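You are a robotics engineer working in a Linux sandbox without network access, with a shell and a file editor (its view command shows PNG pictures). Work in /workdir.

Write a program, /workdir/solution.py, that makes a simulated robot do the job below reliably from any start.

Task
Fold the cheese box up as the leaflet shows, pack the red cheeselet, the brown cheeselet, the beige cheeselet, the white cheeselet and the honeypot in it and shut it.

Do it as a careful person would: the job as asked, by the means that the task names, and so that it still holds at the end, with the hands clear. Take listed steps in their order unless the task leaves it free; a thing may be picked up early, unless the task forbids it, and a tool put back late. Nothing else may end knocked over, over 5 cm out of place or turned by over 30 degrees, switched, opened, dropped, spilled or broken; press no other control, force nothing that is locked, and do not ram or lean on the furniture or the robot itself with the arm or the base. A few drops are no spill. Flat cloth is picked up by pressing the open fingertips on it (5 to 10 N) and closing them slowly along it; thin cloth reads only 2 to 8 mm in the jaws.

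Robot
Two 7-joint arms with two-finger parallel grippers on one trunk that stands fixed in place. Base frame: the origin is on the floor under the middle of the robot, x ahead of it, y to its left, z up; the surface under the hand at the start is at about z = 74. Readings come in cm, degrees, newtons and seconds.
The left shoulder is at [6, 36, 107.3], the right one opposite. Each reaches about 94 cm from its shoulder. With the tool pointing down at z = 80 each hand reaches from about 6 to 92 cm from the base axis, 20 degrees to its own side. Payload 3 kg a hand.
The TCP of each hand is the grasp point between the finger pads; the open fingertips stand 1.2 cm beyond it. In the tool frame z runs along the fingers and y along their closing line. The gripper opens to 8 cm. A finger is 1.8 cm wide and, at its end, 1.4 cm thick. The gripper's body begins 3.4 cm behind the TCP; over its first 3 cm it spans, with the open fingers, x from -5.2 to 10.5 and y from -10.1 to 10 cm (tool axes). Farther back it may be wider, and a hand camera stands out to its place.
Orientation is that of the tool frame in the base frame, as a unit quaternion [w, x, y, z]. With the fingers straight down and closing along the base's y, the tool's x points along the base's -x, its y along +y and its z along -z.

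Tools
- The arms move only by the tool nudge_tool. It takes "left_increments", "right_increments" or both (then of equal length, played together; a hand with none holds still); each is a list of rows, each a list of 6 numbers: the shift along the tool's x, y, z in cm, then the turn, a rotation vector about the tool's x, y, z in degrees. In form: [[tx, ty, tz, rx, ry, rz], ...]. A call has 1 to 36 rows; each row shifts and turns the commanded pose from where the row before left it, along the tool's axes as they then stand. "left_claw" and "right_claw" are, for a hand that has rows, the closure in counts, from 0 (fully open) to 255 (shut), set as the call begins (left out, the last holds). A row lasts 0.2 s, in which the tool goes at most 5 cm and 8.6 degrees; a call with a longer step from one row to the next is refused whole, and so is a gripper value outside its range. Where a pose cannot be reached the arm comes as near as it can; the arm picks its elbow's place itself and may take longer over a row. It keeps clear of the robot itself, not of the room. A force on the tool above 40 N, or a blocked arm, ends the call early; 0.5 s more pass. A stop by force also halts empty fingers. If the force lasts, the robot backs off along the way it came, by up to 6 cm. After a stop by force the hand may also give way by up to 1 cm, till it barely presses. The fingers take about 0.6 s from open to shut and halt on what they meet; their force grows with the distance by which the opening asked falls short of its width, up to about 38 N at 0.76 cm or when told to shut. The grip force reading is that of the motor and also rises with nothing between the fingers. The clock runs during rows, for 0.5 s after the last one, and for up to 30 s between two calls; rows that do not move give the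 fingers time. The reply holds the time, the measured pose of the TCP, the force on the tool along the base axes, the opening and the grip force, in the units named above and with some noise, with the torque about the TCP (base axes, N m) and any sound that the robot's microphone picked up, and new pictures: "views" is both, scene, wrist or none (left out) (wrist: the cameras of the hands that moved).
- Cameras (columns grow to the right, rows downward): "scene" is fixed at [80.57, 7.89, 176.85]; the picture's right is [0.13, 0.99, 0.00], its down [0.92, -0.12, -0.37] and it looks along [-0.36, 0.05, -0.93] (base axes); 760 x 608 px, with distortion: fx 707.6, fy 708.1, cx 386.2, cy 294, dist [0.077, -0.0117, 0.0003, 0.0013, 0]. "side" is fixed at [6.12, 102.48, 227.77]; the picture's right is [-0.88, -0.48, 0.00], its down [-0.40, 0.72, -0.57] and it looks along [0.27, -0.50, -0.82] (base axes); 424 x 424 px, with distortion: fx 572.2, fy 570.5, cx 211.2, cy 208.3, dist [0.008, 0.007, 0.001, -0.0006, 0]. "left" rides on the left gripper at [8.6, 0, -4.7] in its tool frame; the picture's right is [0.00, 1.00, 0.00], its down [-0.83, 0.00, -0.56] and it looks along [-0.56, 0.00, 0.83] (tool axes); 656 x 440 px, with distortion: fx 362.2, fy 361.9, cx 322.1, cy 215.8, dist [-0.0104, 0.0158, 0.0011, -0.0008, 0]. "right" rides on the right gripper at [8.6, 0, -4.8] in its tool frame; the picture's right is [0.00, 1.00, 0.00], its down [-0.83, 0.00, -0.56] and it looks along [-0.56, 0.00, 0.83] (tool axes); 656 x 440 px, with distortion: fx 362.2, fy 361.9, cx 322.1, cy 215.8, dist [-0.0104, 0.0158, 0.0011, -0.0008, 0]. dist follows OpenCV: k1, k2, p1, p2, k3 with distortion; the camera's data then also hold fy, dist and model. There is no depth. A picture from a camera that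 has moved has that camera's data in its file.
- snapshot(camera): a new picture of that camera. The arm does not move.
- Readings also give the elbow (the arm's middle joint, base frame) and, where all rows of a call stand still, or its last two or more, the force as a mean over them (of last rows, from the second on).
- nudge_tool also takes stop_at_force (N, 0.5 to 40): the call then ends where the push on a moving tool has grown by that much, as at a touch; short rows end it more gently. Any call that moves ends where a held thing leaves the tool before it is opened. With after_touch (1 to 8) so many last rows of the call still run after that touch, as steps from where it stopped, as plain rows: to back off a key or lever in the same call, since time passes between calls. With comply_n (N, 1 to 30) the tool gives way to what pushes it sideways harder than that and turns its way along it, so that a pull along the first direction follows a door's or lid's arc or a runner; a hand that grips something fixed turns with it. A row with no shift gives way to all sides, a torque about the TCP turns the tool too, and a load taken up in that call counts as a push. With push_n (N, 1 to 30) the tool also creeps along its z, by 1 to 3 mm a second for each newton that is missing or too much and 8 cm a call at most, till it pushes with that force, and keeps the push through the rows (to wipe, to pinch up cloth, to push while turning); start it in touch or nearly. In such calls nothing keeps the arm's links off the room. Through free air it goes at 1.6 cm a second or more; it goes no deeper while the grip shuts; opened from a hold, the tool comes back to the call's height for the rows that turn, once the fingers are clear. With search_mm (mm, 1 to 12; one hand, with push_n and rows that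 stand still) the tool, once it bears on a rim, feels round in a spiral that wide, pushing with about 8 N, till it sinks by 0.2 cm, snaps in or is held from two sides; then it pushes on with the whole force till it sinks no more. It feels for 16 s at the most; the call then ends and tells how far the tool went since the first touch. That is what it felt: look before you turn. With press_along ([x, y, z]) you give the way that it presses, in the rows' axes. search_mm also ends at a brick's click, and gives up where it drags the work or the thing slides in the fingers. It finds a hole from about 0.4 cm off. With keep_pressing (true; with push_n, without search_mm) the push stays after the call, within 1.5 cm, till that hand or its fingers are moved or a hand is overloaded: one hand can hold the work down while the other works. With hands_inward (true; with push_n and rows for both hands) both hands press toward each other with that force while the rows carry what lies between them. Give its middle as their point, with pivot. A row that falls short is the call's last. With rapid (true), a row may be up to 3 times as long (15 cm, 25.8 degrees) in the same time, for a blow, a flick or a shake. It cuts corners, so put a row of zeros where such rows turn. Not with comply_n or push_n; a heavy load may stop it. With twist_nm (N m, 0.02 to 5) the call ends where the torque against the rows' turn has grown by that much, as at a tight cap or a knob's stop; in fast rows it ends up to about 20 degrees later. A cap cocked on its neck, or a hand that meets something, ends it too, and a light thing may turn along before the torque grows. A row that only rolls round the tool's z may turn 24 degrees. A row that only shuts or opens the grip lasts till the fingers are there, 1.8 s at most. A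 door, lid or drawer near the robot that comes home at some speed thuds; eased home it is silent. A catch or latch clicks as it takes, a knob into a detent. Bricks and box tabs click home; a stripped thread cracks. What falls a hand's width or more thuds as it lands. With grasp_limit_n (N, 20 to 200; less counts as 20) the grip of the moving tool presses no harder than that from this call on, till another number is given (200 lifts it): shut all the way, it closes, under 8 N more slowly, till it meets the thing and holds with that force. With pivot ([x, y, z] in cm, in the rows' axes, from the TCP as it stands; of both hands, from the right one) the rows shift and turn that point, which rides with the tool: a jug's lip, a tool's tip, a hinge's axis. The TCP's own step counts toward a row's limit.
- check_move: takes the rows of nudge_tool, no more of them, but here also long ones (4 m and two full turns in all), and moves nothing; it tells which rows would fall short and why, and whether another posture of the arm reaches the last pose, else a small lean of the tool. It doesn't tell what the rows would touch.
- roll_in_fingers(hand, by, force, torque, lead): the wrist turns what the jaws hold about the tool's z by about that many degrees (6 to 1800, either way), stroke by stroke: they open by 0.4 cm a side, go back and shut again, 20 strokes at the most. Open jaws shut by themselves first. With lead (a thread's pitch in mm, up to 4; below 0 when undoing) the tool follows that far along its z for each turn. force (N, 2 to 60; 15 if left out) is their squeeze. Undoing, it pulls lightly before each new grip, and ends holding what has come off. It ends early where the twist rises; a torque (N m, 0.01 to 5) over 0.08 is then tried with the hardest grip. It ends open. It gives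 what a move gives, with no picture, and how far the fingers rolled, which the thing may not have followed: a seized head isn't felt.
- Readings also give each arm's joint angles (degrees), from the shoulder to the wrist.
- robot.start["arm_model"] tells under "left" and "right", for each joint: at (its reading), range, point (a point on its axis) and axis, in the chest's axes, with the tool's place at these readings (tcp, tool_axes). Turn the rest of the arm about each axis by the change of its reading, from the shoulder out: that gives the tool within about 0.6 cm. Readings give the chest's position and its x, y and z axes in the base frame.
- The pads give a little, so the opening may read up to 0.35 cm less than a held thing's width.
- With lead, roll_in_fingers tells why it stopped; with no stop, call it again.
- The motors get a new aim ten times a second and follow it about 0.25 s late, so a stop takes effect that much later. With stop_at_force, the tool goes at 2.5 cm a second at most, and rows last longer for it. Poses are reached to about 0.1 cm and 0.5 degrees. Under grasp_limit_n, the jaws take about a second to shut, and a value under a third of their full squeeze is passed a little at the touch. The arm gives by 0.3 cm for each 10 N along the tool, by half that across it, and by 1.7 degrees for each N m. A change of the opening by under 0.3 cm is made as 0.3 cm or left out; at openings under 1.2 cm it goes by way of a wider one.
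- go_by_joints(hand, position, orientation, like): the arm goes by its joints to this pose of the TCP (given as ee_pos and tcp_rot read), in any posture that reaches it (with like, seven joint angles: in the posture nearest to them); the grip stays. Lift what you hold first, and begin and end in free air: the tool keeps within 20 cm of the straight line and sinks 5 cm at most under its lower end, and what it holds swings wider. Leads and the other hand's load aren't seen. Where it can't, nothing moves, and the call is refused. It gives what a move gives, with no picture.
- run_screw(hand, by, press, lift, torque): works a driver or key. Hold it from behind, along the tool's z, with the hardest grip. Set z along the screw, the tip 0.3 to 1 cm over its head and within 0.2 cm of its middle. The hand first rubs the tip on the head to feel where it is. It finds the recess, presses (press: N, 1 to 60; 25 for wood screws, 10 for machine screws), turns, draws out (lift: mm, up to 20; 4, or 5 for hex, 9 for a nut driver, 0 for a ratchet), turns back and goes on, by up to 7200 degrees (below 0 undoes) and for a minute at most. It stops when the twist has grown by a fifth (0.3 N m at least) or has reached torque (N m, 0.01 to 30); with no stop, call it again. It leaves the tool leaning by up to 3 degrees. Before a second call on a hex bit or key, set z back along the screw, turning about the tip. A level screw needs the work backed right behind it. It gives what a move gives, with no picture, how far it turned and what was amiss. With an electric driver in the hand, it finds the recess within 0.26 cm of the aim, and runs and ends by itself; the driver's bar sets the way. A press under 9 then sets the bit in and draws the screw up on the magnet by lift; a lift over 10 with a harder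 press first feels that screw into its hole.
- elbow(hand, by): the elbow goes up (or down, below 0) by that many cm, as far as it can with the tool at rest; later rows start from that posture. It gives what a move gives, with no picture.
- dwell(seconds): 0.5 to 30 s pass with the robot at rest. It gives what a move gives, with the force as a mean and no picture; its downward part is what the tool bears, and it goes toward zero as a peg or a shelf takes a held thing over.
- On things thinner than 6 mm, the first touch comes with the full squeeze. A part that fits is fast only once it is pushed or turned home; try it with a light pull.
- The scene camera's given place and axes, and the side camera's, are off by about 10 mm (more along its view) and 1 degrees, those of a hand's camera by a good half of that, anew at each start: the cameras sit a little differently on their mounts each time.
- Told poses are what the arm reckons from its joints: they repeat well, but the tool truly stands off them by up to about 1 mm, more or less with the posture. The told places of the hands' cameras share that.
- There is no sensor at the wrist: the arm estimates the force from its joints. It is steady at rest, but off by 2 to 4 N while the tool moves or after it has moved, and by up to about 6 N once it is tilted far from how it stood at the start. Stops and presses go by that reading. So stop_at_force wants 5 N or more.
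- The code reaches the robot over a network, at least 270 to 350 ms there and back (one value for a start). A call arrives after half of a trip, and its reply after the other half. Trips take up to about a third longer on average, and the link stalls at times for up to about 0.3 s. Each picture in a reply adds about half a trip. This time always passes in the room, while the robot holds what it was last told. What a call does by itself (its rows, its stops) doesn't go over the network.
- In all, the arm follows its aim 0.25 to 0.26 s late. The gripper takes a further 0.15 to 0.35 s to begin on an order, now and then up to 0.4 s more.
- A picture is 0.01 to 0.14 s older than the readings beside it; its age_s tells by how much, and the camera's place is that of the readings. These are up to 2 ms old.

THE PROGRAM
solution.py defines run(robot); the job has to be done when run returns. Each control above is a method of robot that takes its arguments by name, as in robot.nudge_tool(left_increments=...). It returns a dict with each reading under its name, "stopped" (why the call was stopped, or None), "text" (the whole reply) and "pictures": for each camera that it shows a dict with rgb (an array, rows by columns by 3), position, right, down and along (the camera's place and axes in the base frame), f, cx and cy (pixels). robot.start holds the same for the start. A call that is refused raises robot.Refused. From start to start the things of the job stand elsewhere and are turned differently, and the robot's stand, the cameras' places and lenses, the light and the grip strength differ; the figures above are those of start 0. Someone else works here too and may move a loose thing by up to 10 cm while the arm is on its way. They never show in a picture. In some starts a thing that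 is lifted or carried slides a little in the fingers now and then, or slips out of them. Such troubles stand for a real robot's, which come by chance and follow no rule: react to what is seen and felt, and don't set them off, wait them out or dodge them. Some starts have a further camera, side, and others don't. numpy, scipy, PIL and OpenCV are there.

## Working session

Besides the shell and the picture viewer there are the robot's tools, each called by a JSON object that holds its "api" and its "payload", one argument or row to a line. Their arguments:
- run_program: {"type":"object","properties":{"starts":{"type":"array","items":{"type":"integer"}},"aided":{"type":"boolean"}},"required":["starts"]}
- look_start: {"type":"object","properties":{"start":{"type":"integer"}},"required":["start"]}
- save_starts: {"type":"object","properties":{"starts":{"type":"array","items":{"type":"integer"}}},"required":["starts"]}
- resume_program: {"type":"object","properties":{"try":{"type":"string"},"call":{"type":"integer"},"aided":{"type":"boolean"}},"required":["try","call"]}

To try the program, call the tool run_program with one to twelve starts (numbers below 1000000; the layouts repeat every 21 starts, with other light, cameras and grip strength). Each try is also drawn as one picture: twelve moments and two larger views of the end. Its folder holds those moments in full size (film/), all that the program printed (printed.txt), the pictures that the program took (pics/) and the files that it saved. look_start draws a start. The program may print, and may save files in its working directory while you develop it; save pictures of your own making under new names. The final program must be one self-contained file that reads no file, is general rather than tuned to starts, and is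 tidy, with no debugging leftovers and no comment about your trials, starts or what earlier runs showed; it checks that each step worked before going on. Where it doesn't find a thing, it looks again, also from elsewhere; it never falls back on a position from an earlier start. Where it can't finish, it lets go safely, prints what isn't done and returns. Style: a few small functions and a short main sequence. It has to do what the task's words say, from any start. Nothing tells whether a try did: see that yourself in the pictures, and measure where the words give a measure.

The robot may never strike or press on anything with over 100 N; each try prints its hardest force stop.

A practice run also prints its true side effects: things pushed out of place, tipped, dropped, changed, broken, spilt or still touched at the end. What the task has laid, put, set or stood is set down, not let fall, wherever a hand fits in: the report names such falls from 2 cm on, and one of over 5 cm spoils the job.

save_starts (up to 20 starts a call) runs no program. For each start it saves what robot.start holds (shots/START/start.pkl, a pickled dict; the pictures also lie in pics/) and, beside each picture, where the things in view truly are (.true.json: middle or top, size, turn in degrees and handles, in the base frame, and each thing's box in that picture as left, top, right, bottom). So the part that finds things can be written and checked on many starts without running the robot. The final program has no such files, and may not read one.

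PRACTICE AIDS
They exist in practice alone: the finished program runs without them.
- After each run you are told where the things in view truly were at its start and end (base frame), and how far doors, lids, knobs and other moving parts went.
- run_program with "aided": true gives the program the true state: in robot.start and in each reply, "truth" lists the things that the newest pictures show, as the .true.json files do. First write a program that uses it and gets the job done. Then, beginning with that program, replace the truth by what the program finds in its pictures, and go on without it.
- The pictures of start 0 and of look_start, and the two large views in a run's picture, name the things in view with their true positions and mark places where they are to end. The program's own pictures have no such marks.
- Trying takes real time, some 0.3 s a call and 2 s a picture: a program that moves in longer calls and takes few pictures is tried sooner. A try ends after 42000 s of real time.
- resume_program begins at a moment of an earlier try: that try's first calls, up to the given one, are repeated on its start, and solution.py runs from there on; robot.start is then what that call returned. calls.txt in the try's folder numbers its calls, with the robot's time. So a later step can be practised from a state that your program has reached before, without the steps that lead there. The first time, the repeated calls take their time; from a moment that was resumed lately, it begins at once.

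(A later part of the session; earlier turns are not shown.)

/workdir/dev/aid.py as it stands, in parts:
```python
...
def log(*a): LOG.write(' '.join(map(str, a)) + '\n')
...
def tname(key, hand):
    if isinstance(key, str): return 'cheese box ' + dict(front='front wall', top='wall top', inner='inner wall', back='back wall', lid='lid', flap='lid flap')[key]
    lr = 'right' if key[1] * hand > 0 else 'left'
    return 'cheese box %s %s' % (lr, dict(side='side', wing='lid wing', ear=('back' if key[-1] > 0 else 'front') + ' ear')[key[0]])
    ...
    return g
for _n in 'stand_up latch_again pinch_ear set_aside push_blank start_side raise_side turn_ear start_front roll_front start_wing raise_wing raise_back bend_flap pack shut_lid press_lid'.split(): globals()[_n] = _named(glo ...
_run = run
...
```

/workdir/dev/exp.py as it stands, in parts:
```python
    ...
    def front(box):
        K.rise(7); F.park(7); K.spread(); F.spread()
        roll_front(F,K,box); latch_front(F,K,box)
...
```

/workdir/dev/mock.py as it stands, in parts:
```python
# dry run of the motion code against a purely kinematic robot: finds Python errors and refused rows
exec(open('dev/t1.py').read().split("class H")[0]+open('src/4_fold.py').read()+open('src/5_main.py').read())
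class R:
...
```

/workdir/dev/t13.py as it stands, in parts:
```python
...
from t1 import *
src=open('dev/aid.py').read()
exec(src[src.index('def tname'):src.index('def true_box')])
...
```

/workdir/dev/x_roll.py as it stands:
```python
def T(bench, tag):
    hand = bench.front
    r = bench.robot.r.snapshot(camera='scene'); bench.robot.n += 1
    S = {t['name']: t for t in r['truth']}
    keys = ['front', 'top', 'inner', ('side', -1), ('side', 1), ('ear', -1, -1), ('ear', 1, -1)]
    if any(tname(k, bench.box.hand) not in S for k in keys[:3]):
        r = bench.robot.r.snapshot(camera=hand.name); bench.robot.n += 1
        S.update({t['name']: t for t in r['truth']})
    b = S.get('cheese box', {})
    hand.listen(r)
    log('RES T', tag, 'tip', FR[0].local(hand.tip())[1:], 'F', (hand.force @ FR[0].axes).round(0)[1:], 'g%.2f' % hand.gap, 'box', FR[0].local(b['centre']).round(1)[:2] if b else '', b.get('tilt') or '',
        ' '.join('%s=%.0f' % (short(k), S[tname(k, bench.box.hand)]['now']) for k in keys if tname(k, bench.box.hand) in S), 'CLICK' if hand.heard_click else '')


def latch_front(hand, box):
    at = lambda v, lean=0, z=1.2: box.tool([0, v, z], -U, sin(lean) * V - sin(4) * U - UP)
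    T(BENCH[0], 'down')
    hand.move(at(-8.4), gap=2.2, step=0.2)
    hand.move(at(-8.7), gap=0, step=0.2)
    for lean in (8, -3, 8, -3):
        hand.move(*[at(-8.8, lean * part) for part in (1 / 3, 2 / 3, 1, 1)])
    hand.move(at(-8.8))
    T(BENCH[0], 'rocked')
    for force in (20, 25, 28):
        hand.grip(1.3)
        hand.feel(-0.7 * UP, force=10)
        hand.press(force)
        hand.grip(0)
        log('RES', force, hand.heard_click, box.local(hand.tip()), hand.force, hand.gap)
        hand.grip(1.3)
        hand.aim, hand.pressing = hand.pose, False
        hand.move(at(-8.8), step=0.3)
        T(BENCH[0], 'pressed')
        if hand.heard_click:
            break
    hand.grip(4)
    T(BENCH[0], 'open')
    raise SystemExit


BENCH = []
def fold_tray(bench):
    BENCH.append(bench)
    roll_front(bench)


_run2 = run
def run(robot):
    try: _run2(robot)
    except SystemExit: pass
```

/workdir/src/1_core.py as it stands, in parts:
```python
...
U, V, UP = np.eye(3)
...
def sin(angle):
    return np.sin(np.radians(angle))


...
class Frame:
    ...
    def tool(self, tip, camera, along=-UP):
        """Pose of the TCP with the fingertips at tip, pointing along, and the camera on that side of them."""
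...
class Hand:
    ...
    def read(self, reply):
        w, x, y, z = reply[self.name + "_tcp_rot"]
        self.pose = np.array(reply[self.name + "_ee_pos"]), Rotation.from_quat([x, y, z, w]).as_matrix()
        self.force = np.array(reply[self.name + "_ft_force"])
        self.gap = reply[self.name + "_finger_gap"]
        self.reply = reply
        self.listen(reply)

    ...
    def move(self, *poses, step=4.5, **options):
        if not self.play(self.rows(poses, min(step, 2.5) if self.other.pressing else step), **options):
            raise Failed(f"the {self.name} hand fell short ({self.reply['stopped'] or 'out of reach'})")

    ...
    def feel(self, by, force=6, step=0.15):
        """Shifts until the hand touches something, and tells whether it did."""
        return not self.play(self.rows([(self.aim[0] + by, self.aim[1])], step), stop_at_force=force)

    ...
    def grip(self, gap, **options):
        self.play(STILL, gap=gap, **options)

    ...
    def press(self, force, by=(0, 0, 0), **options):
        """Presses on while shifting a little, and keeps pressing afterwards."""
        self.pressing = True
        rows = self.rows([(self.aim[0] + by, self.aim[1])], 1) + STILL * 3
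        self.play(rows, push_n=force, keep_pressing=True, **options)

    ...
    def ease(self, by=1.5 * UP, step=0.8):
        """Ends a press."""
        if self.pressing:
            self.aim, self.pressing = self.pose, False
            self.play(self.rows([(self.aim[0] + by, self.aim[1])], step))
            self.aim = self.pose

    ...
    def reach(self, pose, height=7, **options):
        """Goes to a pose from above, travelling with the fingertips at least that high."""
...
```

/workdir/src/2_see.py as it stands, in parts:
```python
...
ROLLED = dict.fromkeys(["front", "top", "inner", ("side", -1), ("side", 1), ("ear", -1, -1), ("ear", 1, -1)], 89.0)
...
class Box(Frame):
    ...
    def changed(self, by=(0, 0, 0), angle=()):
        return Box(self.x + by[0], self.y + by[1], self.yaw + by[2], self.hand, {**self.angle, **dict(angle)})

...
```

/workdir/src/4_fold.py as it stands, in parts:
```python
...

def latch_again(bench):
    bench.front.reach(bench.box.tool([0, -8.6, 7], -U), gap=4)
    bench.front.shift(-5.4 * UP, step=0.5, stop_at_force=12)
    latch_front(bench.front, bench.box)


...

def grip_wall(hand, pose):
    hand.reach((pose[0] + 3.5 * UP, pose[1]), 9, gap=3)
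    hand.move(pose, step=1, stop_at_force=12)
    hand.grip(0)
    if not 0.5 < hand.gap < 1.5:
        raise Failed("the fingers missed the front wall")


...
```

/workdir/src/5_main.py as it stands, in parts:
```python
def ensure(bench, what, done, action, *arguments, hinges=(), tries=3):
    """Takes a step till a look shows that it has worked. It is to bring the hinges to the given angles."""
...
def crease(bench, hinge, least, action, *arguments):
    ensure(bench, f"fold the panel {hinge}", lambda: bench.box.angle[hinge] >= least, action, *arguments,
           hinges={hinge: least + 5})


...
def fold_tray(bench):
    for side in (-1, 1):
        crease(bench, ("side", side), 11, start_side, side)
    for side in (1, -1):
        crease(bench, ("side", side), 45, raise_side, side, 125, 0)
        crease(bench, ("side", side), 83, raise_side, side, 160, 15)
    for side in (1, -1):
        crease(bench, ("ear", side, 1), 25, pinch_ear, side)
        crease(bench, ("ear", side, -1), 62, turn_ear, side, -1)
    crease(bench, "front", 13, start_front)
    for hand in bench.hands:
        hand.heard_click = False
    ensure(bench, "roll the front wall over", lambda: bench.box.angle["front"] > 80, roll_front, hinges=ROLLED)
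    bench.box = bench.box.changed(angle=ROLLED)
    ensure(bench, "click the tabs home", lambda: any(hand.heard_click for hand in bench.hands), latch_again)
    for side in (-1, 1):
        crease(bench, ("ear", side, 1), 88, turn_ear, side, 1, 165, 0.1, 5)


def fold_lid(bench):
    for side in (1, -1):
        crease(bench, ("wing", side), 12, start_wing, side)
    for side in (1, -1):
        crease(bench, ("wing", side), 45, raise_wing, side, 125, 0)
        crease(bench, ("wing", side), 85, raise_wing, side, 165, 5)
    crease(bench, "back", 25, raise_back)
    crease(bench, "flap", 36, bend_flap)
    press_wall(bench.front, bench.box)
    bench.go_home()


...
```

{"api": "resume_program", "payload": {
  "try": "083_start49",
  "call": 374,
  "aided": true
}}

```text
start 49: the program ran to its end; ended at 969 s after 39 calls; force stops 0; side effects: none; picture: runs/085_start49/film.png
truly, at the start (base frame, cm): cheese box middle [61.2, 8.2, 74.1], turned -165.0 degrees; red cheeselet middle [42.5, -0.3, 75.2], turned -17.0 degrees; cheese box inside top [61.2, 8.1, 74.3], turned -165.0 degrees; brown cheeselet middle [90.2, 23.3, 75.2], turned -26.0 degrees; beige cheeselet middle [51.7, 33.2, 75.2], turned -36.0 degrees; white cheeselet middle [70.3, -33.7, 75.2], turned 69.0 degrees; honeypot middle [60.3, -35.2, 75.5], turned -33.0 degrees; cheese box right front ear middle [47.5, 16.8, 74.1], turned to -0.0 degrees (shut 90.0, open 0.0); cheese box lid flap middle [69.7, -24.0, 74.1], turned to 0.0 degrees (shut 90.0, open 0.0); cheese box right lid wing middle [57.3, -16.6, 74.1], turned to 0.0 degrees (shut 90.0, open 0.0); cheese box wall top middle [57.5, 22.2, 74.1], turned to -0.0 degrees (shut 90.0, open 0.0); cheese box front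 wall middle [58.2, 19.5, 74.1], turned to -0.0 degrees (shut 90.0, open 0.0); cheese box inner wall middle [56.8, 24.8, 74.1], turned to 0.0 degrees (shut 90.0, open 0.0); cheese box lid middle [67.0, -13.7, 74.1], turned to 0.0 degrees (shut 90.0, open 0.0); cheese box right side middle [50.4, 5.4, 74.1], turned to 0.0 degrees (shut 90.0, open 0.0); cheese box left lid wing middle [76.8, -11.5, 74.1], turned to 0.0 degrees (shut 90.0, open 0.0)
truly, at the end (base frame, cm): cheese box middle [55.0, 4.3, 74.1], turned -175.0 degrees; red cheeselet middle [59.2, 37.1, 75.2], turned -14.0 degrees; cheese box inside top [55.0, 4.1, 74.3], turned -175.0 degrees; brown cheeselet middle [90.2, 23.3, 75.2], turned -26.0 degrees; beige cheeselet middle [49.0, 37.1, 75.2], turned -36.0 degrees; white cheeselet middle [70.2, -41.0, 75.2], turned 100.0 degrees; honeypot middle [60.0, -41.1, 75.5], turned -33.0 degrees; cheese box front wall middle [54.1, 13.4, 76.6], turned to 89.4 degrees (shut 90.0, open 0.0); cheese box inner wall middle [54.2, 12.7, 76.6], turned to 88.8 degrees (shut 90.0, open 0.0); cheese box wall top middle [54.2, 13.1, 79.1], turned to 90.4 degrees (shut 90.0, open 0.0); cheese box left front ear middle [59.9, 13.6, 76.6], turned to 89.6 degrees (shut 90.0, open 0.0); cheese box right front ear middle [48.4, 12.5, 76.6], turned to 89.6 degrees (shut 90.0, open 0.0); cheese box left side middle [63.6, 5.1, 76.6], turned to 89.7 degrees (shut 90.0, open 0.0); cheese box right side middle [46.4, 3.5, 76.6], turned to 89.4 degrees (shut 90.0, open 0.0); cheese box right back ear middle [49.4, -7.0, 76.6], turned to 47.2 degrees (shut 90.0, open 0.0); cheese box left back ear middle [62.6, -5.7, 76.6], turned to 47.1 degrees (shut 90.0, open 0.0)
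truly, parts that move: cheese box right front ear turns from 90 (shut) to 0 (open) degrees: -0 at the start, -0 to 113.4 on the way, 89.6 at the end; cheese box lid flap turns from 90 (shut) to 0 (open) degrees: 0 at the start, 0 to 1.4 on the way, 1.4 at the end; cheese box right lid wing turns from 90 (shut) to 0 (open) degrees: 0 at the start, 0 to 1.3 on the way, 1.3 at the end; cheese box wall top turns from 90 (shut) to 0 (open) degrees: -0 at the start, -0 to 97.2 on the way, 90.4 at the end; cheese box front wall turns from 90 (shut) to 0 (open) degrees: -0 at the start, -0 to 93.9 on the way, 89.4 at the end; cheese box inner wall turns from 90 (shut) to 0 (open) degrees: 0 at the start, 0 to 107.4 on the way, 88.8 at the end; cheese box lid turns from 90 (shut) to 0 (open) degrees: 0 at the start, -0.3 to 0 on the way, -0.3 at the end; cheese box right side turns from 90 (shut) to 0 (open) degrees: 0 at the start, 0 to 90 on the way, 89.4 at the end
```

```bash
cd /workdir; cat > dev/z <<'EOF'
#!/bin/bash
# dev/z run [n] [width]: last n log lines, compact
for d in /workdir/runs/$1*; do tail -${2:-30} $d/log.txt | sed -E 's/  +/ /g; s/\[ /[/g; s/ \]/]/g; s/ q \[[^]]*\]//; s/ oF \[[^]]*\]//; s/ err \[[^]]*\]//; s/ r[0-9.]+ F/ F/; s/STOP stopped in row ([0-9]+)[^:]*: the force on the tool changed[^[]*/TOUCH\1/; s/ tip//; s/^RES //' | cut -c1-${3:-150}; done
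EOF
chmod +x dev/z; dev/z 085 40
```

```text
> roll_front
#377 t899 R 11 [-0.03 15.49 7.03] F [-0.4 -0.1 -0.6] g7.99/0 
#378 t900 R 2 [0.01 15.45 1.41] F [1.8 -1. -0.6] g7.99/0 
#379 t903 R 14 [0.02 15.47 0.29] F [-0.3 0.8 0.3] g7.99/0 TOUCH10
#380 t904 R 4 [0.02 15.48 0.26] F [-3.8 3.1 13.2] g7.99/0 
#381 t906 R 4 [0.03 15.48 0.26] F [-0.9 2.4 12.3] g7.99/0 
#382 t908 R 4 [0.03 15.48 0.26] F [-2. 0.9 14.3] g7.99/0 
#383 t911 L 12 [-0.1 -23.7 12.01] F [0.2 -0.3 0.7] g3.37/0 
#384 t913 L 5 [0.02 -23.82 1.68] F [1.4 -2.3 0.6] g3.37/0 
#386 t922 L 39 [-0.01 -7.99 5.82] F [-1.6 -7.6 15.6] g3.22/0 
#387 t924 L 4 [-0.01 -8.04 5.57] F [-3.8 -7.3 21.2] g3.26/0 
#388 t926 L 8 [-0.04 -8.05 5.57] F [0.9 -2.7 6.9] g3.29/0 
#389 t928 L 4 [-0.02 -8.04 5.26] F [-1.1 -3.2 12.5] g3.26/0 
#390 t931 L 14 [0. -8.02 5.48] F [1.5 -0.4 5.1] g3.37/0 
#391 t933 L 4 [0.02 -7.97 5.11] F [0.5 -0.1 6.7] g3.37/0 
#392 t935 L 8 [-0.03 -8.06 5.5] F [2.7 -1. 4.2] g3.37/0 
#393 t940 L 21 [-0.02 -8.06 1.68] F [2.3 0.1 3.9] g3.37/1 
#394 t942 R 2 [-0.13 15.56 1.21] F [1.2 0.6 -0.8] g7.99/0 
#395 t943 R 3 [-0.18 15.53 13.] F [1.3 -1.3 -1.7] g7.99/0 
T down [-8.06 1.68] F [0. 4.] g3.37 box [-0.1 -0.5] FR=88 TO=97 IN=49 s-=90 s+=90 e--=90 e+-=90 
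#397 t946 L 3 [0.04 -8.53 1.31] F [1. 0.7 4.7] g2.41/6 
#398 t947 L 2 [0.06 -8.75 1.32] F [0.9 -0.1 5.3] g2.07/22 
#399 t949 L 4 [0.03 -9.04 1.33] F [1. -2.4 5.3] g1.37/23 
#400 t952 L 5 [0.09 -9. 1.24] F [1.7 -1.2 5.2] g0.96/20 
#401 t953 L 4 [0.05 -9. 1.27] F [2.4 -1.1 2.7] g0.93/20 
#402 t955 L 5 [0.04 -9.01 1.24] F [1.8 -1. 3.8] g0.96/20 
#403 t956 L 1 [0.05 -8.99 1.25] F [1.9 0.1 1.3] g0.93/20 
T rocked [-8.99 1.25] F [0. 1.] g0.93 box [-0.1 -0.1] FR=90 TO=76 IN=104 s-=89 s+=90 e--=90 e+-=90 
#405 t958 L 1 [0.05 -8.97 1.25] F [1.1 -0.4 0.3] g1.33/0 
#406 t960 L 5 [0.07 -8.86 0.73] F [-0.3 -1.7 7.7] g1.33/0 ['heard: click, click']
#407 t961 L 4 [0.1 -8.82 0.63] F [-3.4 -1.3 18.5] g1.37/1 
#408 t963 L 1 [0.14 -8.91 0.62] F [-2.3 -3.3 19.6] g0.93/24 
20 True [0.14 -8.91 0.62] [-2.6 3.1 19.6] 0.93
#409 t965 L 1 [0.14 -8.9 0.63] F [1.4 -0.7 1.2] g1.26/0 
#410 t966 L 2 [-0.1 -8.88 0.67] F [3. -0. 4.7] g1.26/0 
T pressed [-8.88 0.67] F [-0. 5.] g1.26 box [-0.1 -0.1] FR=89 TO=90 IN=89 s-=89 s+=90 e--=90 e+-=90 CLICK
#412 t968 L 1 [-0.1 -8.89 0.68] F [1.9 -1.2 0.4] g3.92/0 
T open [-8.89 0.68] F [-1. 0.] g3.92 box [-0.1 -0.1] FR=89 TO=90 IN=89 s-=89 s+=90 e--=90 e+-=90 CLICK
```

```bash
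cd /workdir && python3 - <<'EOF'
s=open('src/4_fold.py').read()
a=s.index("def latch_again"); b=s.index("def grip_wall")
s=s[:a]+'''def latch_front(hand, box):
    """Squeezes and rocks the doubled wall, which lies between the fingers, and presses it down till its tabs click."""
    at = lambda v, lean=0: box.tool([0, v, 1.2], -U, sin(lean) * V - sin(4) * U - UP)
    hand.heard_click = False
    hand.move(at(-8.4), gap=2.2, step=0.2)
    for force in (20, 24, 28, 28):
        hand.move(at(-8.7), gap=0, step=0.2)
        for lean in (8, -3, 8, -3):
            hand.move(*[at(-8.8, lean * part) for part in (1 / 3, 2 / 3, 1, 1)])
        hand.move(at(-8.8), gap=1.3)
        hand.feel(-0.8 * UP, force=10)
        hand.press(force)
        hand.grip(0)
        hand.grip(1.3)
        hand.ease()
        if hand.heard_click:
            break
    hand.grip(8)


def press_wall(bench):
    bench.front.reach(bench.box.tool([0, -8.8, 7], -U, -sin(4) * U - UP), gap=0)
    bench.front.feel(-2.5 * UP, force=15)
    bench.front.press(20)


'''+s[b:]
open('src/4_fold.py','w').write(s)
s=open('src/5_main.py').read()
s=s.replace('''    for hand in bench.hands:
        hand.heard_click = False
''','').replace('''    ensure(bench, "click the tabs home", lambda: any(hand.heard_click for hand in bench.hands), latch_again)
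''','').replace("press_wall(bench.front, bench.box)","press_wall(bench)")
open('src/5_main.py','w').write(s)
s=open('dev/aid.py').read()
s=s.replace("stand_up latch_again pinch_ear","stand_up pinch_ear")
open('dev/aid.py','w').write(s)
s=open('dev/x_roll.py').read()
a=s.index("def latch_front"); b=s.index("_run2 = run")
s=s[:a]+'''BENCH = []
_latch = latch_front
def latch_front(hand, box):
    hand.heard_click = False
    T(BENCH[0], 'down')
    _latch(hand, box)
    T(BENCH[0], 'open')


def fold_tray(bench):
    BENCH.append(bench)
    weak = int(round(bench.robot.start['left_ee_pos'][0] * 100)) % 2
    log('RES weak', weak)
    for side in (-1, 1):
        crease(bench, ("side", side), 11, start_side, side)
    for side in (1, -1):
        crease(bench, ("side", side), 45, raise_side, side, 125, 0)
        if weak: crease(bench, ("side", side), 75, raise_side, side, 153, 15)
        else: crease(bench, ("side", side), 83, raise_side, side, 160, 15)
    T(bench, 'sides')
    for side in (1, -1):
        crease(bench, ("ear", side, 1), 25, pinch_ear, side)
        crease(bench, ("ear", side, -1), 62, turn_ear, side, -1)
    crease(bench, "front", 13, start_front)
    T(bench, 'before')
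    ensure(bench, "roll the front wall over", lambda: bench.box.angle["front"] > 80, roll_front, hinges=ROLLED, tries=1)
    T(bench, 'end')
    raise SystemExit


'''+s[b:]
s=s.replace("if any(tname(k, bench.box.hand) not in S for k in keys[:3]):","if any(tname(k, bench.box.hand) not in S for k in keys[:5]):")
open('dev/x_roll.py','w').write(s)
EOF
grep -n "listen" src/*.py; dev/build aid dev/x_roll.py
```

```text
src/1_core.py:93:    def listen(self, reply):
src/1_core.py:102:        self.listen(reply)
src/2_see.py:382:        hand.listen(reply)
```

{"api": "run_program", "payload": {
  "starts": [48,49,52,61,44,51,53,55,56,43,60,50],
  "aided": true
}}

```text
start 48: the program ran to its end; ended at 1129 s after 444 calls; force stops 1, the hardest at 40 N; side effects: none; picture: runs/086_start48/film.png
truly, at the start (base frame, cm): cheese box middle [56.6, 7.7, 74.1], turned 117.0 degrees; red cheeselet middle [56.6, 54.3, 75.2], turned 50.0 degrees; cheese box inside top [56.4, 7.7, 74.3], turned 117.0 degrees; brown cheeselet middle [40.6, 32.1, 75.2], turned 7.0 degrees; beige cheeselet middle [69.7, 47.7, 75.2], turned 87.0 degrees; white cheeselet middle [47.8, -32.2, 75.2], turned -98.0 degrees; honeypot middle [60.6, -25.5, 75.5], turned -79.0 degrees; cheese box left side middle [61.7, -2.1, 74.1], turned to 0.0 degrees (shut 90.0, open 0.0); cheese box left back ear middle [51.4, -7.4, 74.1], turned to 0.0 degrees (shut 90.0, open 0.0); cheese box left front ear middle [72.1, 3.3, 74.1], turned to -0.0 degrees (shut 90.0, open 0.0); cheese box right front ear middle [61.9, 23.0, 74.1], turned to -0.0 degrees (shut 90.0, open 0.0); cheese box left lid wing middle [40.7, -11.8, 74.1], turned to 0.0 degrees (shut 90.0, open 0.0); cheese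 box back wall middle [46.2, 2.4, 74.1], turned to -0.0 degrees (shut 90.0, open 0.0); cheese box right side middle [51.5, 17.6, 74.1], turned to 0.0 degrees (shut 90.0, open 0.0); cheese box front wall middle [66.9, 13.1, 74.1], turned to -0.0 degrees (shut 90.0, open 0.0); cheese box lid middle [36.4, -2.7, 74.1], turned to 0.0 degrees (shut 90.0, open 0.0)
truly, at the end (base frame, cm): cheese box middle [52.6, 4.8, 74.1], turned -176.0 degrees; red cheeselet middle [56.6, 54.3, 75.2], turned 50.0 degrees; cheese box inside top [52.6, 4.7, 74.3], turned -176.0 degrees; brown cheeselet middle [43.9, 37.1, 75.2], turned 7.0 degrees; beige cheeselet middle [69.7, 47.7, 75.2], turned 87.0 degrees; white cheeselet middle [47.0, -41.0, 75.2], turned -98.0 degrees; honeypot middle [61.2, -41.1, 75.5], turned -79.0 degrees; cheese box wall top middle [51.8, 16.9, 78.4], turned to 41.3 degrees (shut 90.0, open 0.0); cheese box lid flap middle [54.9, -28.5, 74.2], turned to 1.2 degrees (shut 90.0, open 0.0); cheese box inner wall middle [51.9, 14.5, 79.4], turned to 71.0 degrees (shut 90.0, open 0.0); cheese box front wall middle [51.9, 15.4, 76.1], turned to 53.2 degrees (shut 90.0, open 0.0); cheese box lid middle [54.1, -17.8, 74.2], turned to -0.7 degrees (shut 90.0, open 0.0); cheese box left front ear middle [57.8, 14.2, 76.7], turned to 85.9 degrees (shut 90.0, open 0.0); cheese box right lid wing middle [44.1, -18.9, 74.2], turned to 1.2 degrees (shut 90.0, open 0.0); cheese box right front ear middle [46.2, 13.4, 76.7], turned to 86.2 degrees (shut 90.0, open 0.0); cheese box left lid wing middle [64.2, -17.5, 74.2], turned to 1.2 degrees (shut 90.0, open 0.0)
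truly, parts that move: cheese box left side turns from 90 (shut) to 0 (open) degrees: 0 at the start, 0 to 147.1 on the way, 87.9 at the end; cheese box left back ear turns from 90 (shut) to 0 (open) degrees: 0 at the start, -26.6 to 49.3 on the way, 46.9 at the end; cheese box left front ear turns from 90 (shut) to 0 (open) degrees: -0 at the start, -26.2 to 144.8 on the way, 85.9 at the end; cheese box right front ear turns from 90 (shut) to 0 (open) degrees: -0 at the start, -27.8 to 147 on the way, 86.2 at the end; cheese box left lid wing turns from 90 (shut) to 0 (open) degrees: 0 at the start, 0 to 1.4 on the way, 1.2 at the end; cheese box back wall turns from 90 (shut) to 0 (open) degrees: -0 at the start, -4 to 20 on the way, 0.5 at the end; cheese box right side turns from 90 (shut) to 0 (open) degrees: 0 at the start, 0 to 148 on the way, 88.3 at the end; cheese box front wall turns from 90 (shut) to 0 (open) degrees: -0 at the start, -0.5 to 94.4 on the way, 53.2 at the end
Stopped: could not roll the front wall over. Not done: fold the tray, fold the lid, pack the box, shut the box.

start 49: the program ran to its end; ended at 1056 s after 441 calls; force stops 0; side effects: none; picture: runs/086_start49/film.png
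truly, at the start (base frame, cm): cheese box middle [61.2, 8.2, 74.1], turned -165.0 degrees; red cheeselet middle [42.5, -0.3, 75.2], turned -17.0 degrees; cheese box inside top [61.2, 8.1, 74.3], turned -165.0 degrees; brown cheeselet middle [90.2, 23.3, 75.2], turned -26.0 degrees; beige cheeselet middle [51.7, 33.2, 75.2], turned -36.0 degrees; white cheeselet middle [70.3, -33.7, 75.2], turned 69.0 degrees; honeypot middle [60.3, -35.2, 75.5], turned -33.0 degrees; cheese box right front ear middle [47.5, 16.8, 74.1], turned to -0.0 degrees (shut 90.0, open 0.0); cheese box lid flap middle [69.7, -24.0, 74.1], turned to 0.0 degrees (shut 90.0, open 0.0); cheese box right lid wing middle [57.3, -16.6, 74.1], turned to 0.0 degrees (shut 90.0, open 0.0); cheese box wall top middle [57.5, 22.2, 74.1], turned to -0.0 degrees (shut 90.0, open 0.0); cheese box front wall middle [58.2, 19.5, 74.1], turned to -0.0 degrees (shut 90.0, open 0.0); cheese box inner wall middle [56.8, 24.8, 74.1], turned to 0.0 degrees (shut 90.0, open 0.0); cheese box lid middle [67.0, -13.7, 74.1], turned to 0.0 degrees (shut 90.0, open 0.0); cheese box right side middle [50.4, 5.4, 74.1], turned to 0.0 degrees (shut 90.0, open 0.0); cheese box left lid wing middle [76.8, -11.5, 74.1], turned to 0.0 degrees (shut 90.0, open 0.0)
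truly, at the end (base frame, cm): cheese box middle [53.9, 3.8, 74.2], turned -177.0 degrees; red cheeselet middle [43.9, -41.0, 75.2], turned -17.0 degrees; cheese box inside top [54.0, 3.6, 74.3], turned -177.0 degrees; brown cheeselet middle [90.2, 23.3, 75.2], turned -26.0 degrees; beige cheeselet middle [49.0, 37.1, 75.2], turned -36.0 degrees; white cheeselet middle [70.0, -40.9, 75.2], turned 9.0 degrees; honeypot middle [60.2, -41.1, 75.5], turned -33.0 degrees; cheese box lid flap middle [55.5, -29.5, 74.2], turned to 1.2 degrees (shut 90.0, open 0.0); cheese box wall top middle [53.5, 12.6, 79.2], turned to 69.9 degrees (shut 90.0, open 0.0); cheese box lid middle [55.0, -18.9, 74.2], turned to -0.6 degrees (shut 90.0, open 0.0); cheese box right lid wing middle [44.9, -19.7, 74.2], turned to 1.2 degrees (shut 90.0, open 0.0); cheese box front wall middle [53.5, 13.0, 76.6], turned to 89.8 degrees (shut 90.0, open 0.0); cheese box inner wall middle [53.6, 12.3, 76.9], turned to 108.8 degrees (shut 90.0, open 0.0); cheese box right front ear middle [47.7, 12.4, 76.7], turned to 89.6 degrees (shut 90.0, open 0.0); cheese box left front ear middle [59.3, 12.9, 76.7], turned to 89.6 degrees (shut 90.0, open 0.0); cheese box left lid wing middle [65.1, -18.7, 74.2], turned to 1.2 degrees (shut 90.0, open 0.0)
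truly, parts that move: cheese box right front ear turns from 90 (shut) to 0 (open) degrees: -0 at the start, -6 to 141.9 on the way, 89.6 at the end; cheese box lid flap turns from 90 (shut) to 0 (open) degrees: 0 at the start, 0 to 2 on the way, 1.2 at the end; cheese box right lid wing turns from 90 (shut) to 0 (open) degrees: 0 at the start, 0 to 1.5 on the way, 1.2 at the end; cheese box wall top turns from 90 (shut) to 0 (open) degrees: -0 at the start, -0.1 to 72.2 on the way, 69.9 at the end; cheese box front wall turns from 90 (shut) to 0 (open) degrees: -0 at the start, -0.9 to 97.8 on the way, 89.8 at the end; cheese box inner wall turns from 90 (shut) to 0 (open) degrees: 0 at the start, 0 to 122.6 on the way, 108.8 at the end; cheese box lid turns from 90 (shut) to 0 (open) degrees: 0 at the start, -2.6 to 3.1 on the way, -0.6 at the end; cheese box right side turns from 90 (shut) to 0 (open) degrees: 0 at the start, 0 to 138.6 on the way, 88.3 at the end

start 52: the program ran to its end; ended at 1069 s after 431 calls; force stops 1, the hardest at 40 N; side effects: none; picture: runs/086_start52/film.png
truly, at the start (base frame, cm): cheese box middle [57.8, 5.2, 74.1], turned 133.0 degrees; red cheeselet middle [69.1, 46.4, 75.2], turned 49.0 degrees; cheese box inside top [57.7, 5.1, 74.3], turned 133.0 degrees; brown cheeselet middle [56.3, 41.8, 75.2], turned -52.0 degrees; beige cheeselet middle [70.2, 31.1, 75.2], turned -110.0 degrees; white cheeselet middle [69.7, -37.7, 75.2], turned -136.0 degrees; honeypot middle [62.2, -25.0, 75.5], turned -13.0 degrees; cheese box left back ear middle [57.0, -10.8, 74.1], turned to 0.0 degrees (shut 90.0, open 0.0); cheese box left lid wing middle [48.0, -17.9, 74.1], turned to 0.0 degrees (shut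 90.0, open 0.0); cheese box back wall middle [49.4, -2.7, 74.1], turned to -0.0 degrees (shut 90.0, open 0.0); cheese box lid middle [41.3, -10.4, 74.1], turned to 0.0 degrees (shut 90.0, open 0.0); cheese box left side middle [65.4, -2.8, 74.1], turned to 0.0 degrees (shut 90.0, open 0.0); cheese box lid flap middle [33.6, -17.7, 74.1], turned to 0.0 degrees (shut 90.0, open 0.0); cheese box right front ear middle [58.7, 21.4, 74.1], turned to -0.0 degrees (shut 90.0, open 0.0); cheese box right side middle [50.2, 13.3, 74.1], turned to 0.0 degrees (shut 90.0, open 0.0); cheese box right lid wing middle [34.1, -3.3, 74.1], turned to 0.0 degrees (shut 90.0, open 0.0)
truly, at the end (base frame, cm): cheese box middle [54.4, 5.2, 74.2], turned -173.0 degrees; red cheeselet middle [69.1, 46.4, 75.2], turned 49.0 degrees; cheese box inside top [54.4, 5.1, 74.3], turned -173.0 degrees; brown cheeselet middle [56.3, 41.8, 75.2], turned -52.0 degrees; beige cheeselet middle [72.1, 37.1, 75.2], turned -111.0 degrees; white cheeselet middle [69.0, -41.0, 75.2], turned -136.0 degrees; honeypot middle [56.9, -41.2, 75.5], turned -15.0 degrees; cheese box wall top middle [53.0, 17.2, 78.5], turned to 39.6 degrees (shut 90.0, open 0.0); cheese box inner wall middle [53.3, 14.9, 79.5], turned to 70.5 degrees (shut 90.0, open 0.0); cheese box lid flap middle [58.3, -27.9, 74.2], turned to 1.2 degrees (shut 90.0, open 0.0); cheese box front wall middle [53.2, 15.8, 76.1], turned to 53.8 degrees (shut 90.0, open 0.0); cheese box left front ear middle [59.3, 15.0, 76.9], turned to 83.0 degrees (shut 90.0, open 0.0); cheese box right lid wing middle [47.0, -18.8, 74.2], turned to 1.2 degrees (shut 90.0, open 0.0); cheese box right front ear middle [47.3, 13.7, 76.9], turned to 82.6 degrees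 (shut 90.0, open 0.0); cheese box lid middle [57.0, -17.3, 74.2], turned to -0.2 degrees (shut 90.0, open 0.0); cheese box left lid wing middle [67.1, -16.5, 74.2], turned to 1.2 degrees (shut 90.0, open 0.0)
truly, parts that move: cheese box left back ear turns from 90 (shut) to 0 (open) degrees: 0 at the start, -9.6 to 49 on the way, 46.7 at the end; cheese box left lid wing turns from 90 (shut) to 0 (open) degrees: 0 at the start, 0 to 1.4 on the way, 1.2 at the end; cheese box back wall turns from 90 (shut) to 0 (open) degrees: -0 at the start, -5 to 19.6 on the way, 0.2 at the end; cheese box lid turns from 90 (shut) to 0 (open) degrees: 0 at the start, -2.6 to 3.2 on the way, -0.2 at the end; cheese box left side turns from 90 (shut) to 0 (open) degrees: 0 at the start, 0 to 140.6 on the way, 83.8 at the end; cheese box lid flap turns from 90 (shut) to 0 (open) degrees: 0 at the start, 0 to 1.9 on the way, 1.2 at the end; cheese box right front ear turns from 90 (shut) to 0 (open) degrees: -0 at the start, -7.5 to 141.3 on the way, 82.6 at the end; cheese box right side turns from 90 (shut) to 0 (open) degrees: 0 at the start, 0 to 139.7 on the way, 83.3 at the end
To push the blank to its place: the fingers did not get down beside the honeypot.
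Stopped: could not roll the front wall over. Not done: fold the tray, fold the lid, pack the box, shut the box.

start 61: the program ran to its end; ended at 1088 s after 425 calls; force stops 2, the hardest at 40 N; side effects: none; picture: runs/086_start61/film.png
truly, at the start (base frame, cm): cheese box middle [63.4, 24.0, 74.1], turned 53.0 degrees; red cheeselet middle [92.7, 29.7, 75.2], turned -45.0 degrees; cheese box inside top [63.2, 24.1, 74.3], turned 53.0 degrees; brown cheeselet middle [89.3, 48.8, 75.2], turned -175.0 degrees; beige cheeselet middle [76.5, 51.3, 75.2], turned 170.0 degrees; white cheeselet middle [81.7, -19.7, 75.2], turned -153.0 degrees; honeypot middle [55.3, -3.1, 75.5], turned -61.0 degrees; cheese box left front ear middle [65.9, 8.0, 74.1], turned to -0.0 degrees (shut 90.0, open 0.0); cheese box lid flap middle [36.9, 44.2, 74.1], turned to 0.0 degrees (shut 90.0, open 0.0); cheese box left side middle [56.6, 15.1, 74.1], turned to 0.0 degrees (shut 90.0, open 0.0)
truly, at the end (base frame, cm): cheese box middle [55.4, -6.2, 74.1], turned 11.0 degrees; red cheeselet middle [92.7, 29.7, 75.2], turned -45.0 degrees; cheese box inside top [55.4, -6.0, 74.3], turned 11.0 degrees; brown cheeselet middle [89.3, 48.8, 75.2], turned -175.0 degrees; beige cheeselet middle [76.5, 51.3, 75.2], turned 170.0 degrees; white cheeselet middle [81.7, -19.7, 75.2], turned -153.0 degrees; honeypot middle [55.4, -36.9, 75.5], turned -61.0 degrees; cheese box inner wall middle [57.3, -16.4, 80.1], turned to 64.5 degrees (shut 90.0, open 0.0); cheese box wall top middle [57.7, -18.2, 78.3], turned to 27.8 degrees (shut 90.0, open 0.0); cheese box lid flap middle [49.3, 26.6, 74.2], turned to 1.1 degrees (shut 90.0, open 0.0); cheese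 box left front ear middle [51.3, -16.3, 76.8], turned to 83.5 degrees (shut 90.0, open 0.0); cheese box front wall middle [57.4, -16.7, 76.1], turned to 51.7 degrees (shut 90.0, open 0.0); cheese box right lid wing middle [61.1, 18.3, 74.2], turned to 1.4 degrees (shut 90.0, open 0.0); cheese box right front ear middle [63.0, -14.1, 76.9], turned to 82.8 degrees (shut 90.0, open 0.0); cheese box lid middle [51.3, 16.1, 74.2], turned to -0.8 degrees (shut 90.0, open 0.0); cheese box left lid wing middle [41.3, 14.6, 74.2], turned to 1.1 degrees (shut 90.0, open 0.0)
truly, parts that move: cheese box left front ear turns from 90 (shut) to 0 (open) degrees: -0 at the start, -19 to 147.6 on the way, 83.5 at the end; cheese box lid flap turns from 90 (shut) to 0 (open) degrees: 0 at the start, 0 to 2 on the way, 1.1 at the end; cheese box left side turns from 90 (shut) to 0 (open) degrees: 0 at the start, 0 to 144.5 on the way, 87.5 at the end; cheese box back wall turns from 90 (shut) to 0 (open) degrees: -0 at the start, -4 to 19.9 on the way, 0.5 at the end; cheese box lid turns from 90 (shut) to 0 (open) degrees: -0 at the start, -2.5 to 2.3 on the way, -0.8 at the end; cheese box right back ear turns from 90 (shut) to 0 (open) degrees: 0 at the start, -10.9 to 49.5 on the way, 47.2 at the end; cheese box left back ear turns from 90 (shut) to 0 (open) degrees: 0 at the start, -19.4 to 49.1 on the way, 47.2 at the end; cheese box right lid wing turns from 90 (shut) to 0 (open) degrees: 0 at the start, 0 to 1.4 on the way, 1.4 at the end
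To fold the panel ('side', 1): the fingers did not meet the card's edge.
To roll the front wall over: the right hand fell short (stopped in row 3 (right hand): the held thing left the tool; the commanded pose is now the measured one).
Stopped: could not roll the front wall over. Not done: fold the tray, fold the lid, pack the box, shut the box.

start 44: the program ran to its end; ended at 1089 s after 447 calls; force stops 1, the hardest at 40 N; side effects: none; picture: runs/086_start44/film.png
truly, at the start (base frame, cm): cheese box middle [61.6, -8.0, 74.1], turned 98.0 degrees; red cheeselet middle [62.2, 25.7, 75.2], turned 13.0 degrees; cheese box inside top [61.5, -8.0, 74.3], turned 98.0 degrees; brown cheeselet middle [73.4, 35.8, 75.2], turned 173.0 degrees; beige cheeselet middle [64.0, 42.8, 75.2], turned 20.0 degrees; white cheeselet middle [62.5, -36.9, 75.2], turned 119.0 degrees; honeypot middle [80.7, -35.4, 75.5], turned 146.0 degrees; cheese box left side middle [63.1, -19.0, 74.1], turned to 0.0 degrees (shut 90.0, open 0.0); cheese box left back ear middle [51.6, -20.5, 74.1], turned to 0.0 degrees (shut 90.0, open 0.0); cheese box back wall middle [50.1, -9.5, 74.1], turned to -0.0 degrees (shut 90.0, open 0.0); cheese box left front ear middle [74.8, -17.4, 74.1], turned to -0.0 degrees (shut 90.0, open 0.0); cheese box front wall middle [73.2, -6.4, 74.1], turned to -0.0 degrees (shut 90.0, open 0.0); cheese box left lid wing middle [40.1, -21.0, 74.1], turned to 0.0 degrees (shut 90.0, open 0.0); cheese box wall top middle [75.9, -6.1, 74.1], turned to -0.0 degrees (shut 90.0, open 0.0); cheese box right side middle [60.2, 3.1, 74.1], turned to 0.0 degrees (shut 90.0, open 0.0); cheese box lid middle [39.1, -11.0, 74.1], turned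 to -0.0 degrees (shut 90.0, open 0.0)
truly, at the end (base frame, cm): cheese box middle [56.4, 5.0, 74.1], turned -175.0 degrees; red cheeselet middle [56.2, 36.9, 75.2], turned 9.0 degrees; cheese box inside top [56.4, 4.9, 74.3], turned -175.0 degrees; brown cheeselet middle [73.4, 35.8, 75.2], turned 173.0 degrees; beige cheeselet middle [64.0, 42.8, 75.2], turned 20.0 degrees; white cheeselet middle [62.4, -43.3, 75.2], turned 120.0 degrees; honeypot middle [80.7, -35.4, 75.5], turned 146.0 degrees; cheese box wall top middle [55.3, 17.1, 78.4], turned to 40.4 degrees (shut 90.0, open 0.0); cheese box inner wall middle [55.5, 14.7, 79.4], turned to 70.3 degrees (shut 90.0, open 0.0); cheese box lid flap middle [59.6, -28.2, 74.2], turned to 1.2 degrees (shut 90.0, open 0.0); cheese box front wall middle [55.4, 15.6, 76.1], turned to 53.1 degrees (shut 90.0, open 0.0); cheese box right lid wing middle [48.5, -18.9, 74.2], turned to 1.2 degrees (shut 90.0, open 0.0); cheese box left front ear middle [61.4, 14.6, 76.7], turned to 85.7 degrees (shut 90.0, open 0.0); cheese box right front ear middle [49.7, 13.5, 76.7], turned to 85.2 degrees (shut 90.0, open 0.0); cheese box lid middle [58.6, -17.6, 74.2], turned to -0.9 degrees (shut 90.0, open 0.0); cheese box left lid wing middle [68.7, -16.9, 74.2], turned to 1.2 degrees (shut 90.0, open 0.0)
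truly, parts that move: cheese box left side turns from 90 (shut) to 0 (open) degrees: 0 at the start, 0 to 147 on the way, 87.7 at the end; cheese box left back ear turns from 90 (shut) to 0 (open) degrees: 0 at the start, -26.4 to 49.4 on the way, 47.1 at the end; cheese box back wall turns from 90 (shut) to 0 (open) degrees: -0 at the start, -3.3 to 20 on the way, 0.8 at the end; cheese box left front ear turns from 90 (shut) to 0 (open) degrees: -0 at the start, -25.9 to 143.5 on the way, 85.7 at the end; cheese box front wall turns from 90 (shut) to 0 (open) degrees: -0 at the start, -0.7 to 94.8 on the way, 53.1 at the end; cheese box left lid wing turns from 90 (shut) to 0 (open) degrees: 0 at the start, 0 to 1.4 on the way, 1.2 at the end; cheese box wall top turns from 90 (shut) to 0 (open) degrees: -0 at the start, -0.1 to 72.7 on the way, 40.4 at the end; cheese box right side turns from 90 (shut) to 0 (open) degrees: 0 at the start, 0 to 146 on the way, 87.1 at the end
To push the blank to its place: the left hand fell short (stopped in row 5 (left hand): the held thing left the tool; the commanded pose is now the measured one).
To push the blank to its place: the fingers missed the white cheeselet.
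To push the blank to its place: the white cheeselet is no longer where it was.
Stopped: could not roll the front wall over. Not done: fold the tray, fold the lid, pack the box, shut the box.

start 51: the program ran to its end; ended at 1144 s after 444 calls; force stops 0; side effects: none; picture: runs/086_start51/film.png
truly, at the start (base frame, cm): cheese box middle [69.8, 7.5, 74.1], turned 177.0 degrees; red cheeselet middle [64.4, 46.1, 75.2], turned 86.0 degrees; cheese box inside top [69.8, 7.3, 74.3], turned 177.0 degrees; brown cheeselet middle [42.3, 34.5, 75.2], turned 144.0 degrees; beige cheeselet middle [39.8, 22.3, 75.2], turned 50.0 degrees; white cheeselet middle [43.8, -35.2, 75.2], turned -174.0 degrees; honeypot middle [59.9, -29.4, 75.5], turned 56.0 degrees; cheese box right front ear middle [59.4, 19.9, 74.1], turned to -0.0 degrees (shut 90.0, open 0.0); cheese box inner wall middle [70.7, 24.6, 74.1], turned to 0.0 degrees (shut 90.0, open 0.0); cheese box wall top middle [70.6, 21.9, 74.1], turned to -0.0 degrees (shut 90.0, open 0.0); cheese box front wall middle [70.4, 19.1, 74.1], turned to -0.0 degrees (shut 90.0, open 0.0); cheese box lid flap middle [67.9, -25.8, 74.1], turned to 0.0 degrees (shut 90.0, open 0.0); cheese box right lid wing middle [58.4, -14.9, 74.1], turned to 0.0 degrees (shut 90.0, open 0.0); cheese box lid middle [68.5, -15.2, 74.1], turned to 0.0 degrees (shut 90.0, open 0.0); cheese box right side middle [58.7, 8.1, 74.1], turned to 0.0 degrees (shut 90.0, open 0.0); cheese box left lid wing middle [78.6, -16.1, 74.1], turned to 0.0 degrees (shut 90.0, open 0.0)
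truly, at the end (base frame, cm): cheese box middle [51.5, 10.2, 74.1], turned 170.0 degrees; red cheeselet middle [64.4, 46.1, 75.2], turned 86.0 degrees; cheese box inside top [51.4, 10.0, 74.3], turned 170.0 degrees; brown cheeselet middle [44.0, 37.0, 75.2], turned 144.0 degrees; beige cheeselet middle [54.0, 36.8, 75.2], turned 50.0 degrees; white cheeselet middle [44.0, -40.9, 75.2], turned -174.0 degrees; honeypot middle [58.0, -43.0, 75.5], turned 56.0 degrees; cheese box inner wall middle [53.2, 20.5, 80.2], turned to 62.7 degrees (shut 90.0, open 0.0); cheese box wall top middle [53.5, 22.3, 78.4], turned to 27.1 degrees (shut 90.0, open 0.0); cheese box right front ear middle [47.1, 20.2, 76.8], turned to 83.6 degrees (shut 90.0, open 0.0); cheese box front wall middle [53.2, 20.8, 76.1], turned to 51.8 degrees (shut 90.0, open 0.0); cheese box left front ear middle [58.9, 18.3, 76.9], turned to 82.7 degrees (shut 90.0, open 0.0); cheese box lid flap middle [46.0, -22.7, 74.2], turned to 1.2 degrees (shut 90.0, open 0.0); cheese box left lid wing middle [57.6, -14.2, 74.2], turned to 1.2 degrees (shut 90.0, open 0.0); cheese box right side middle [42.7, 11.7, 76.6], turned to 85.2 degrees (shut 90.0, open 0.0); cheese box lid middle [47.7, -12.2, 74.2], turned to -0.8 degrees (shut 90.0, open 0.0)
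truly, parts that move: cheese box right front ear turns from 90 (shut) to 0 (open) degrees: -0 at the start, -14 to 144.2 on the way, 83.6 at the end; cheese box inner wall turns from 90 (shut) to 0 (open) degrees: 0 at the start, 0 to 119.7 on the way, 62.7 at the end; cheese box wall top turns from 90 (shut) to 0 (open) degrees: -0 at the start, -0.1 to 52.6 on the way, 27.1 at the end; cheese box front wall turns from 90 (shut) to 0 (open) degrees: -0 at the start, -1.1 to 95.9 on the way, 51.8 at the end; cheese box lid flap turns from 90 (shut) to 0 (open) degrees: 0 at the start, 0 to 2 on the way, 1.2 at the end; cheese box right lid wing turns from 90 (shut) to 0 (open) degrees: 0 at the start, 0 to 1.5 on the way, 1.2 at the end; cheese box lid turns from 90 (shut) to 0 (open) degrees: 0 at the start, -2.5 to 2.1 on the way, -0.8 at the end; cheese box right side turns from 90 (shut) to 0 (open) degrees: 0 at the start, 0 to 142.7 on the way, 85.2 at the end
To roll the front wall over: the left hand fell short (stopped in row 3 (left hand): the held thing left the tool; the commanded pose is now the measured one).
Stopped: could not roll the front wall over. Not done: fold the tray, fold the lid, pack the box, shut the box.

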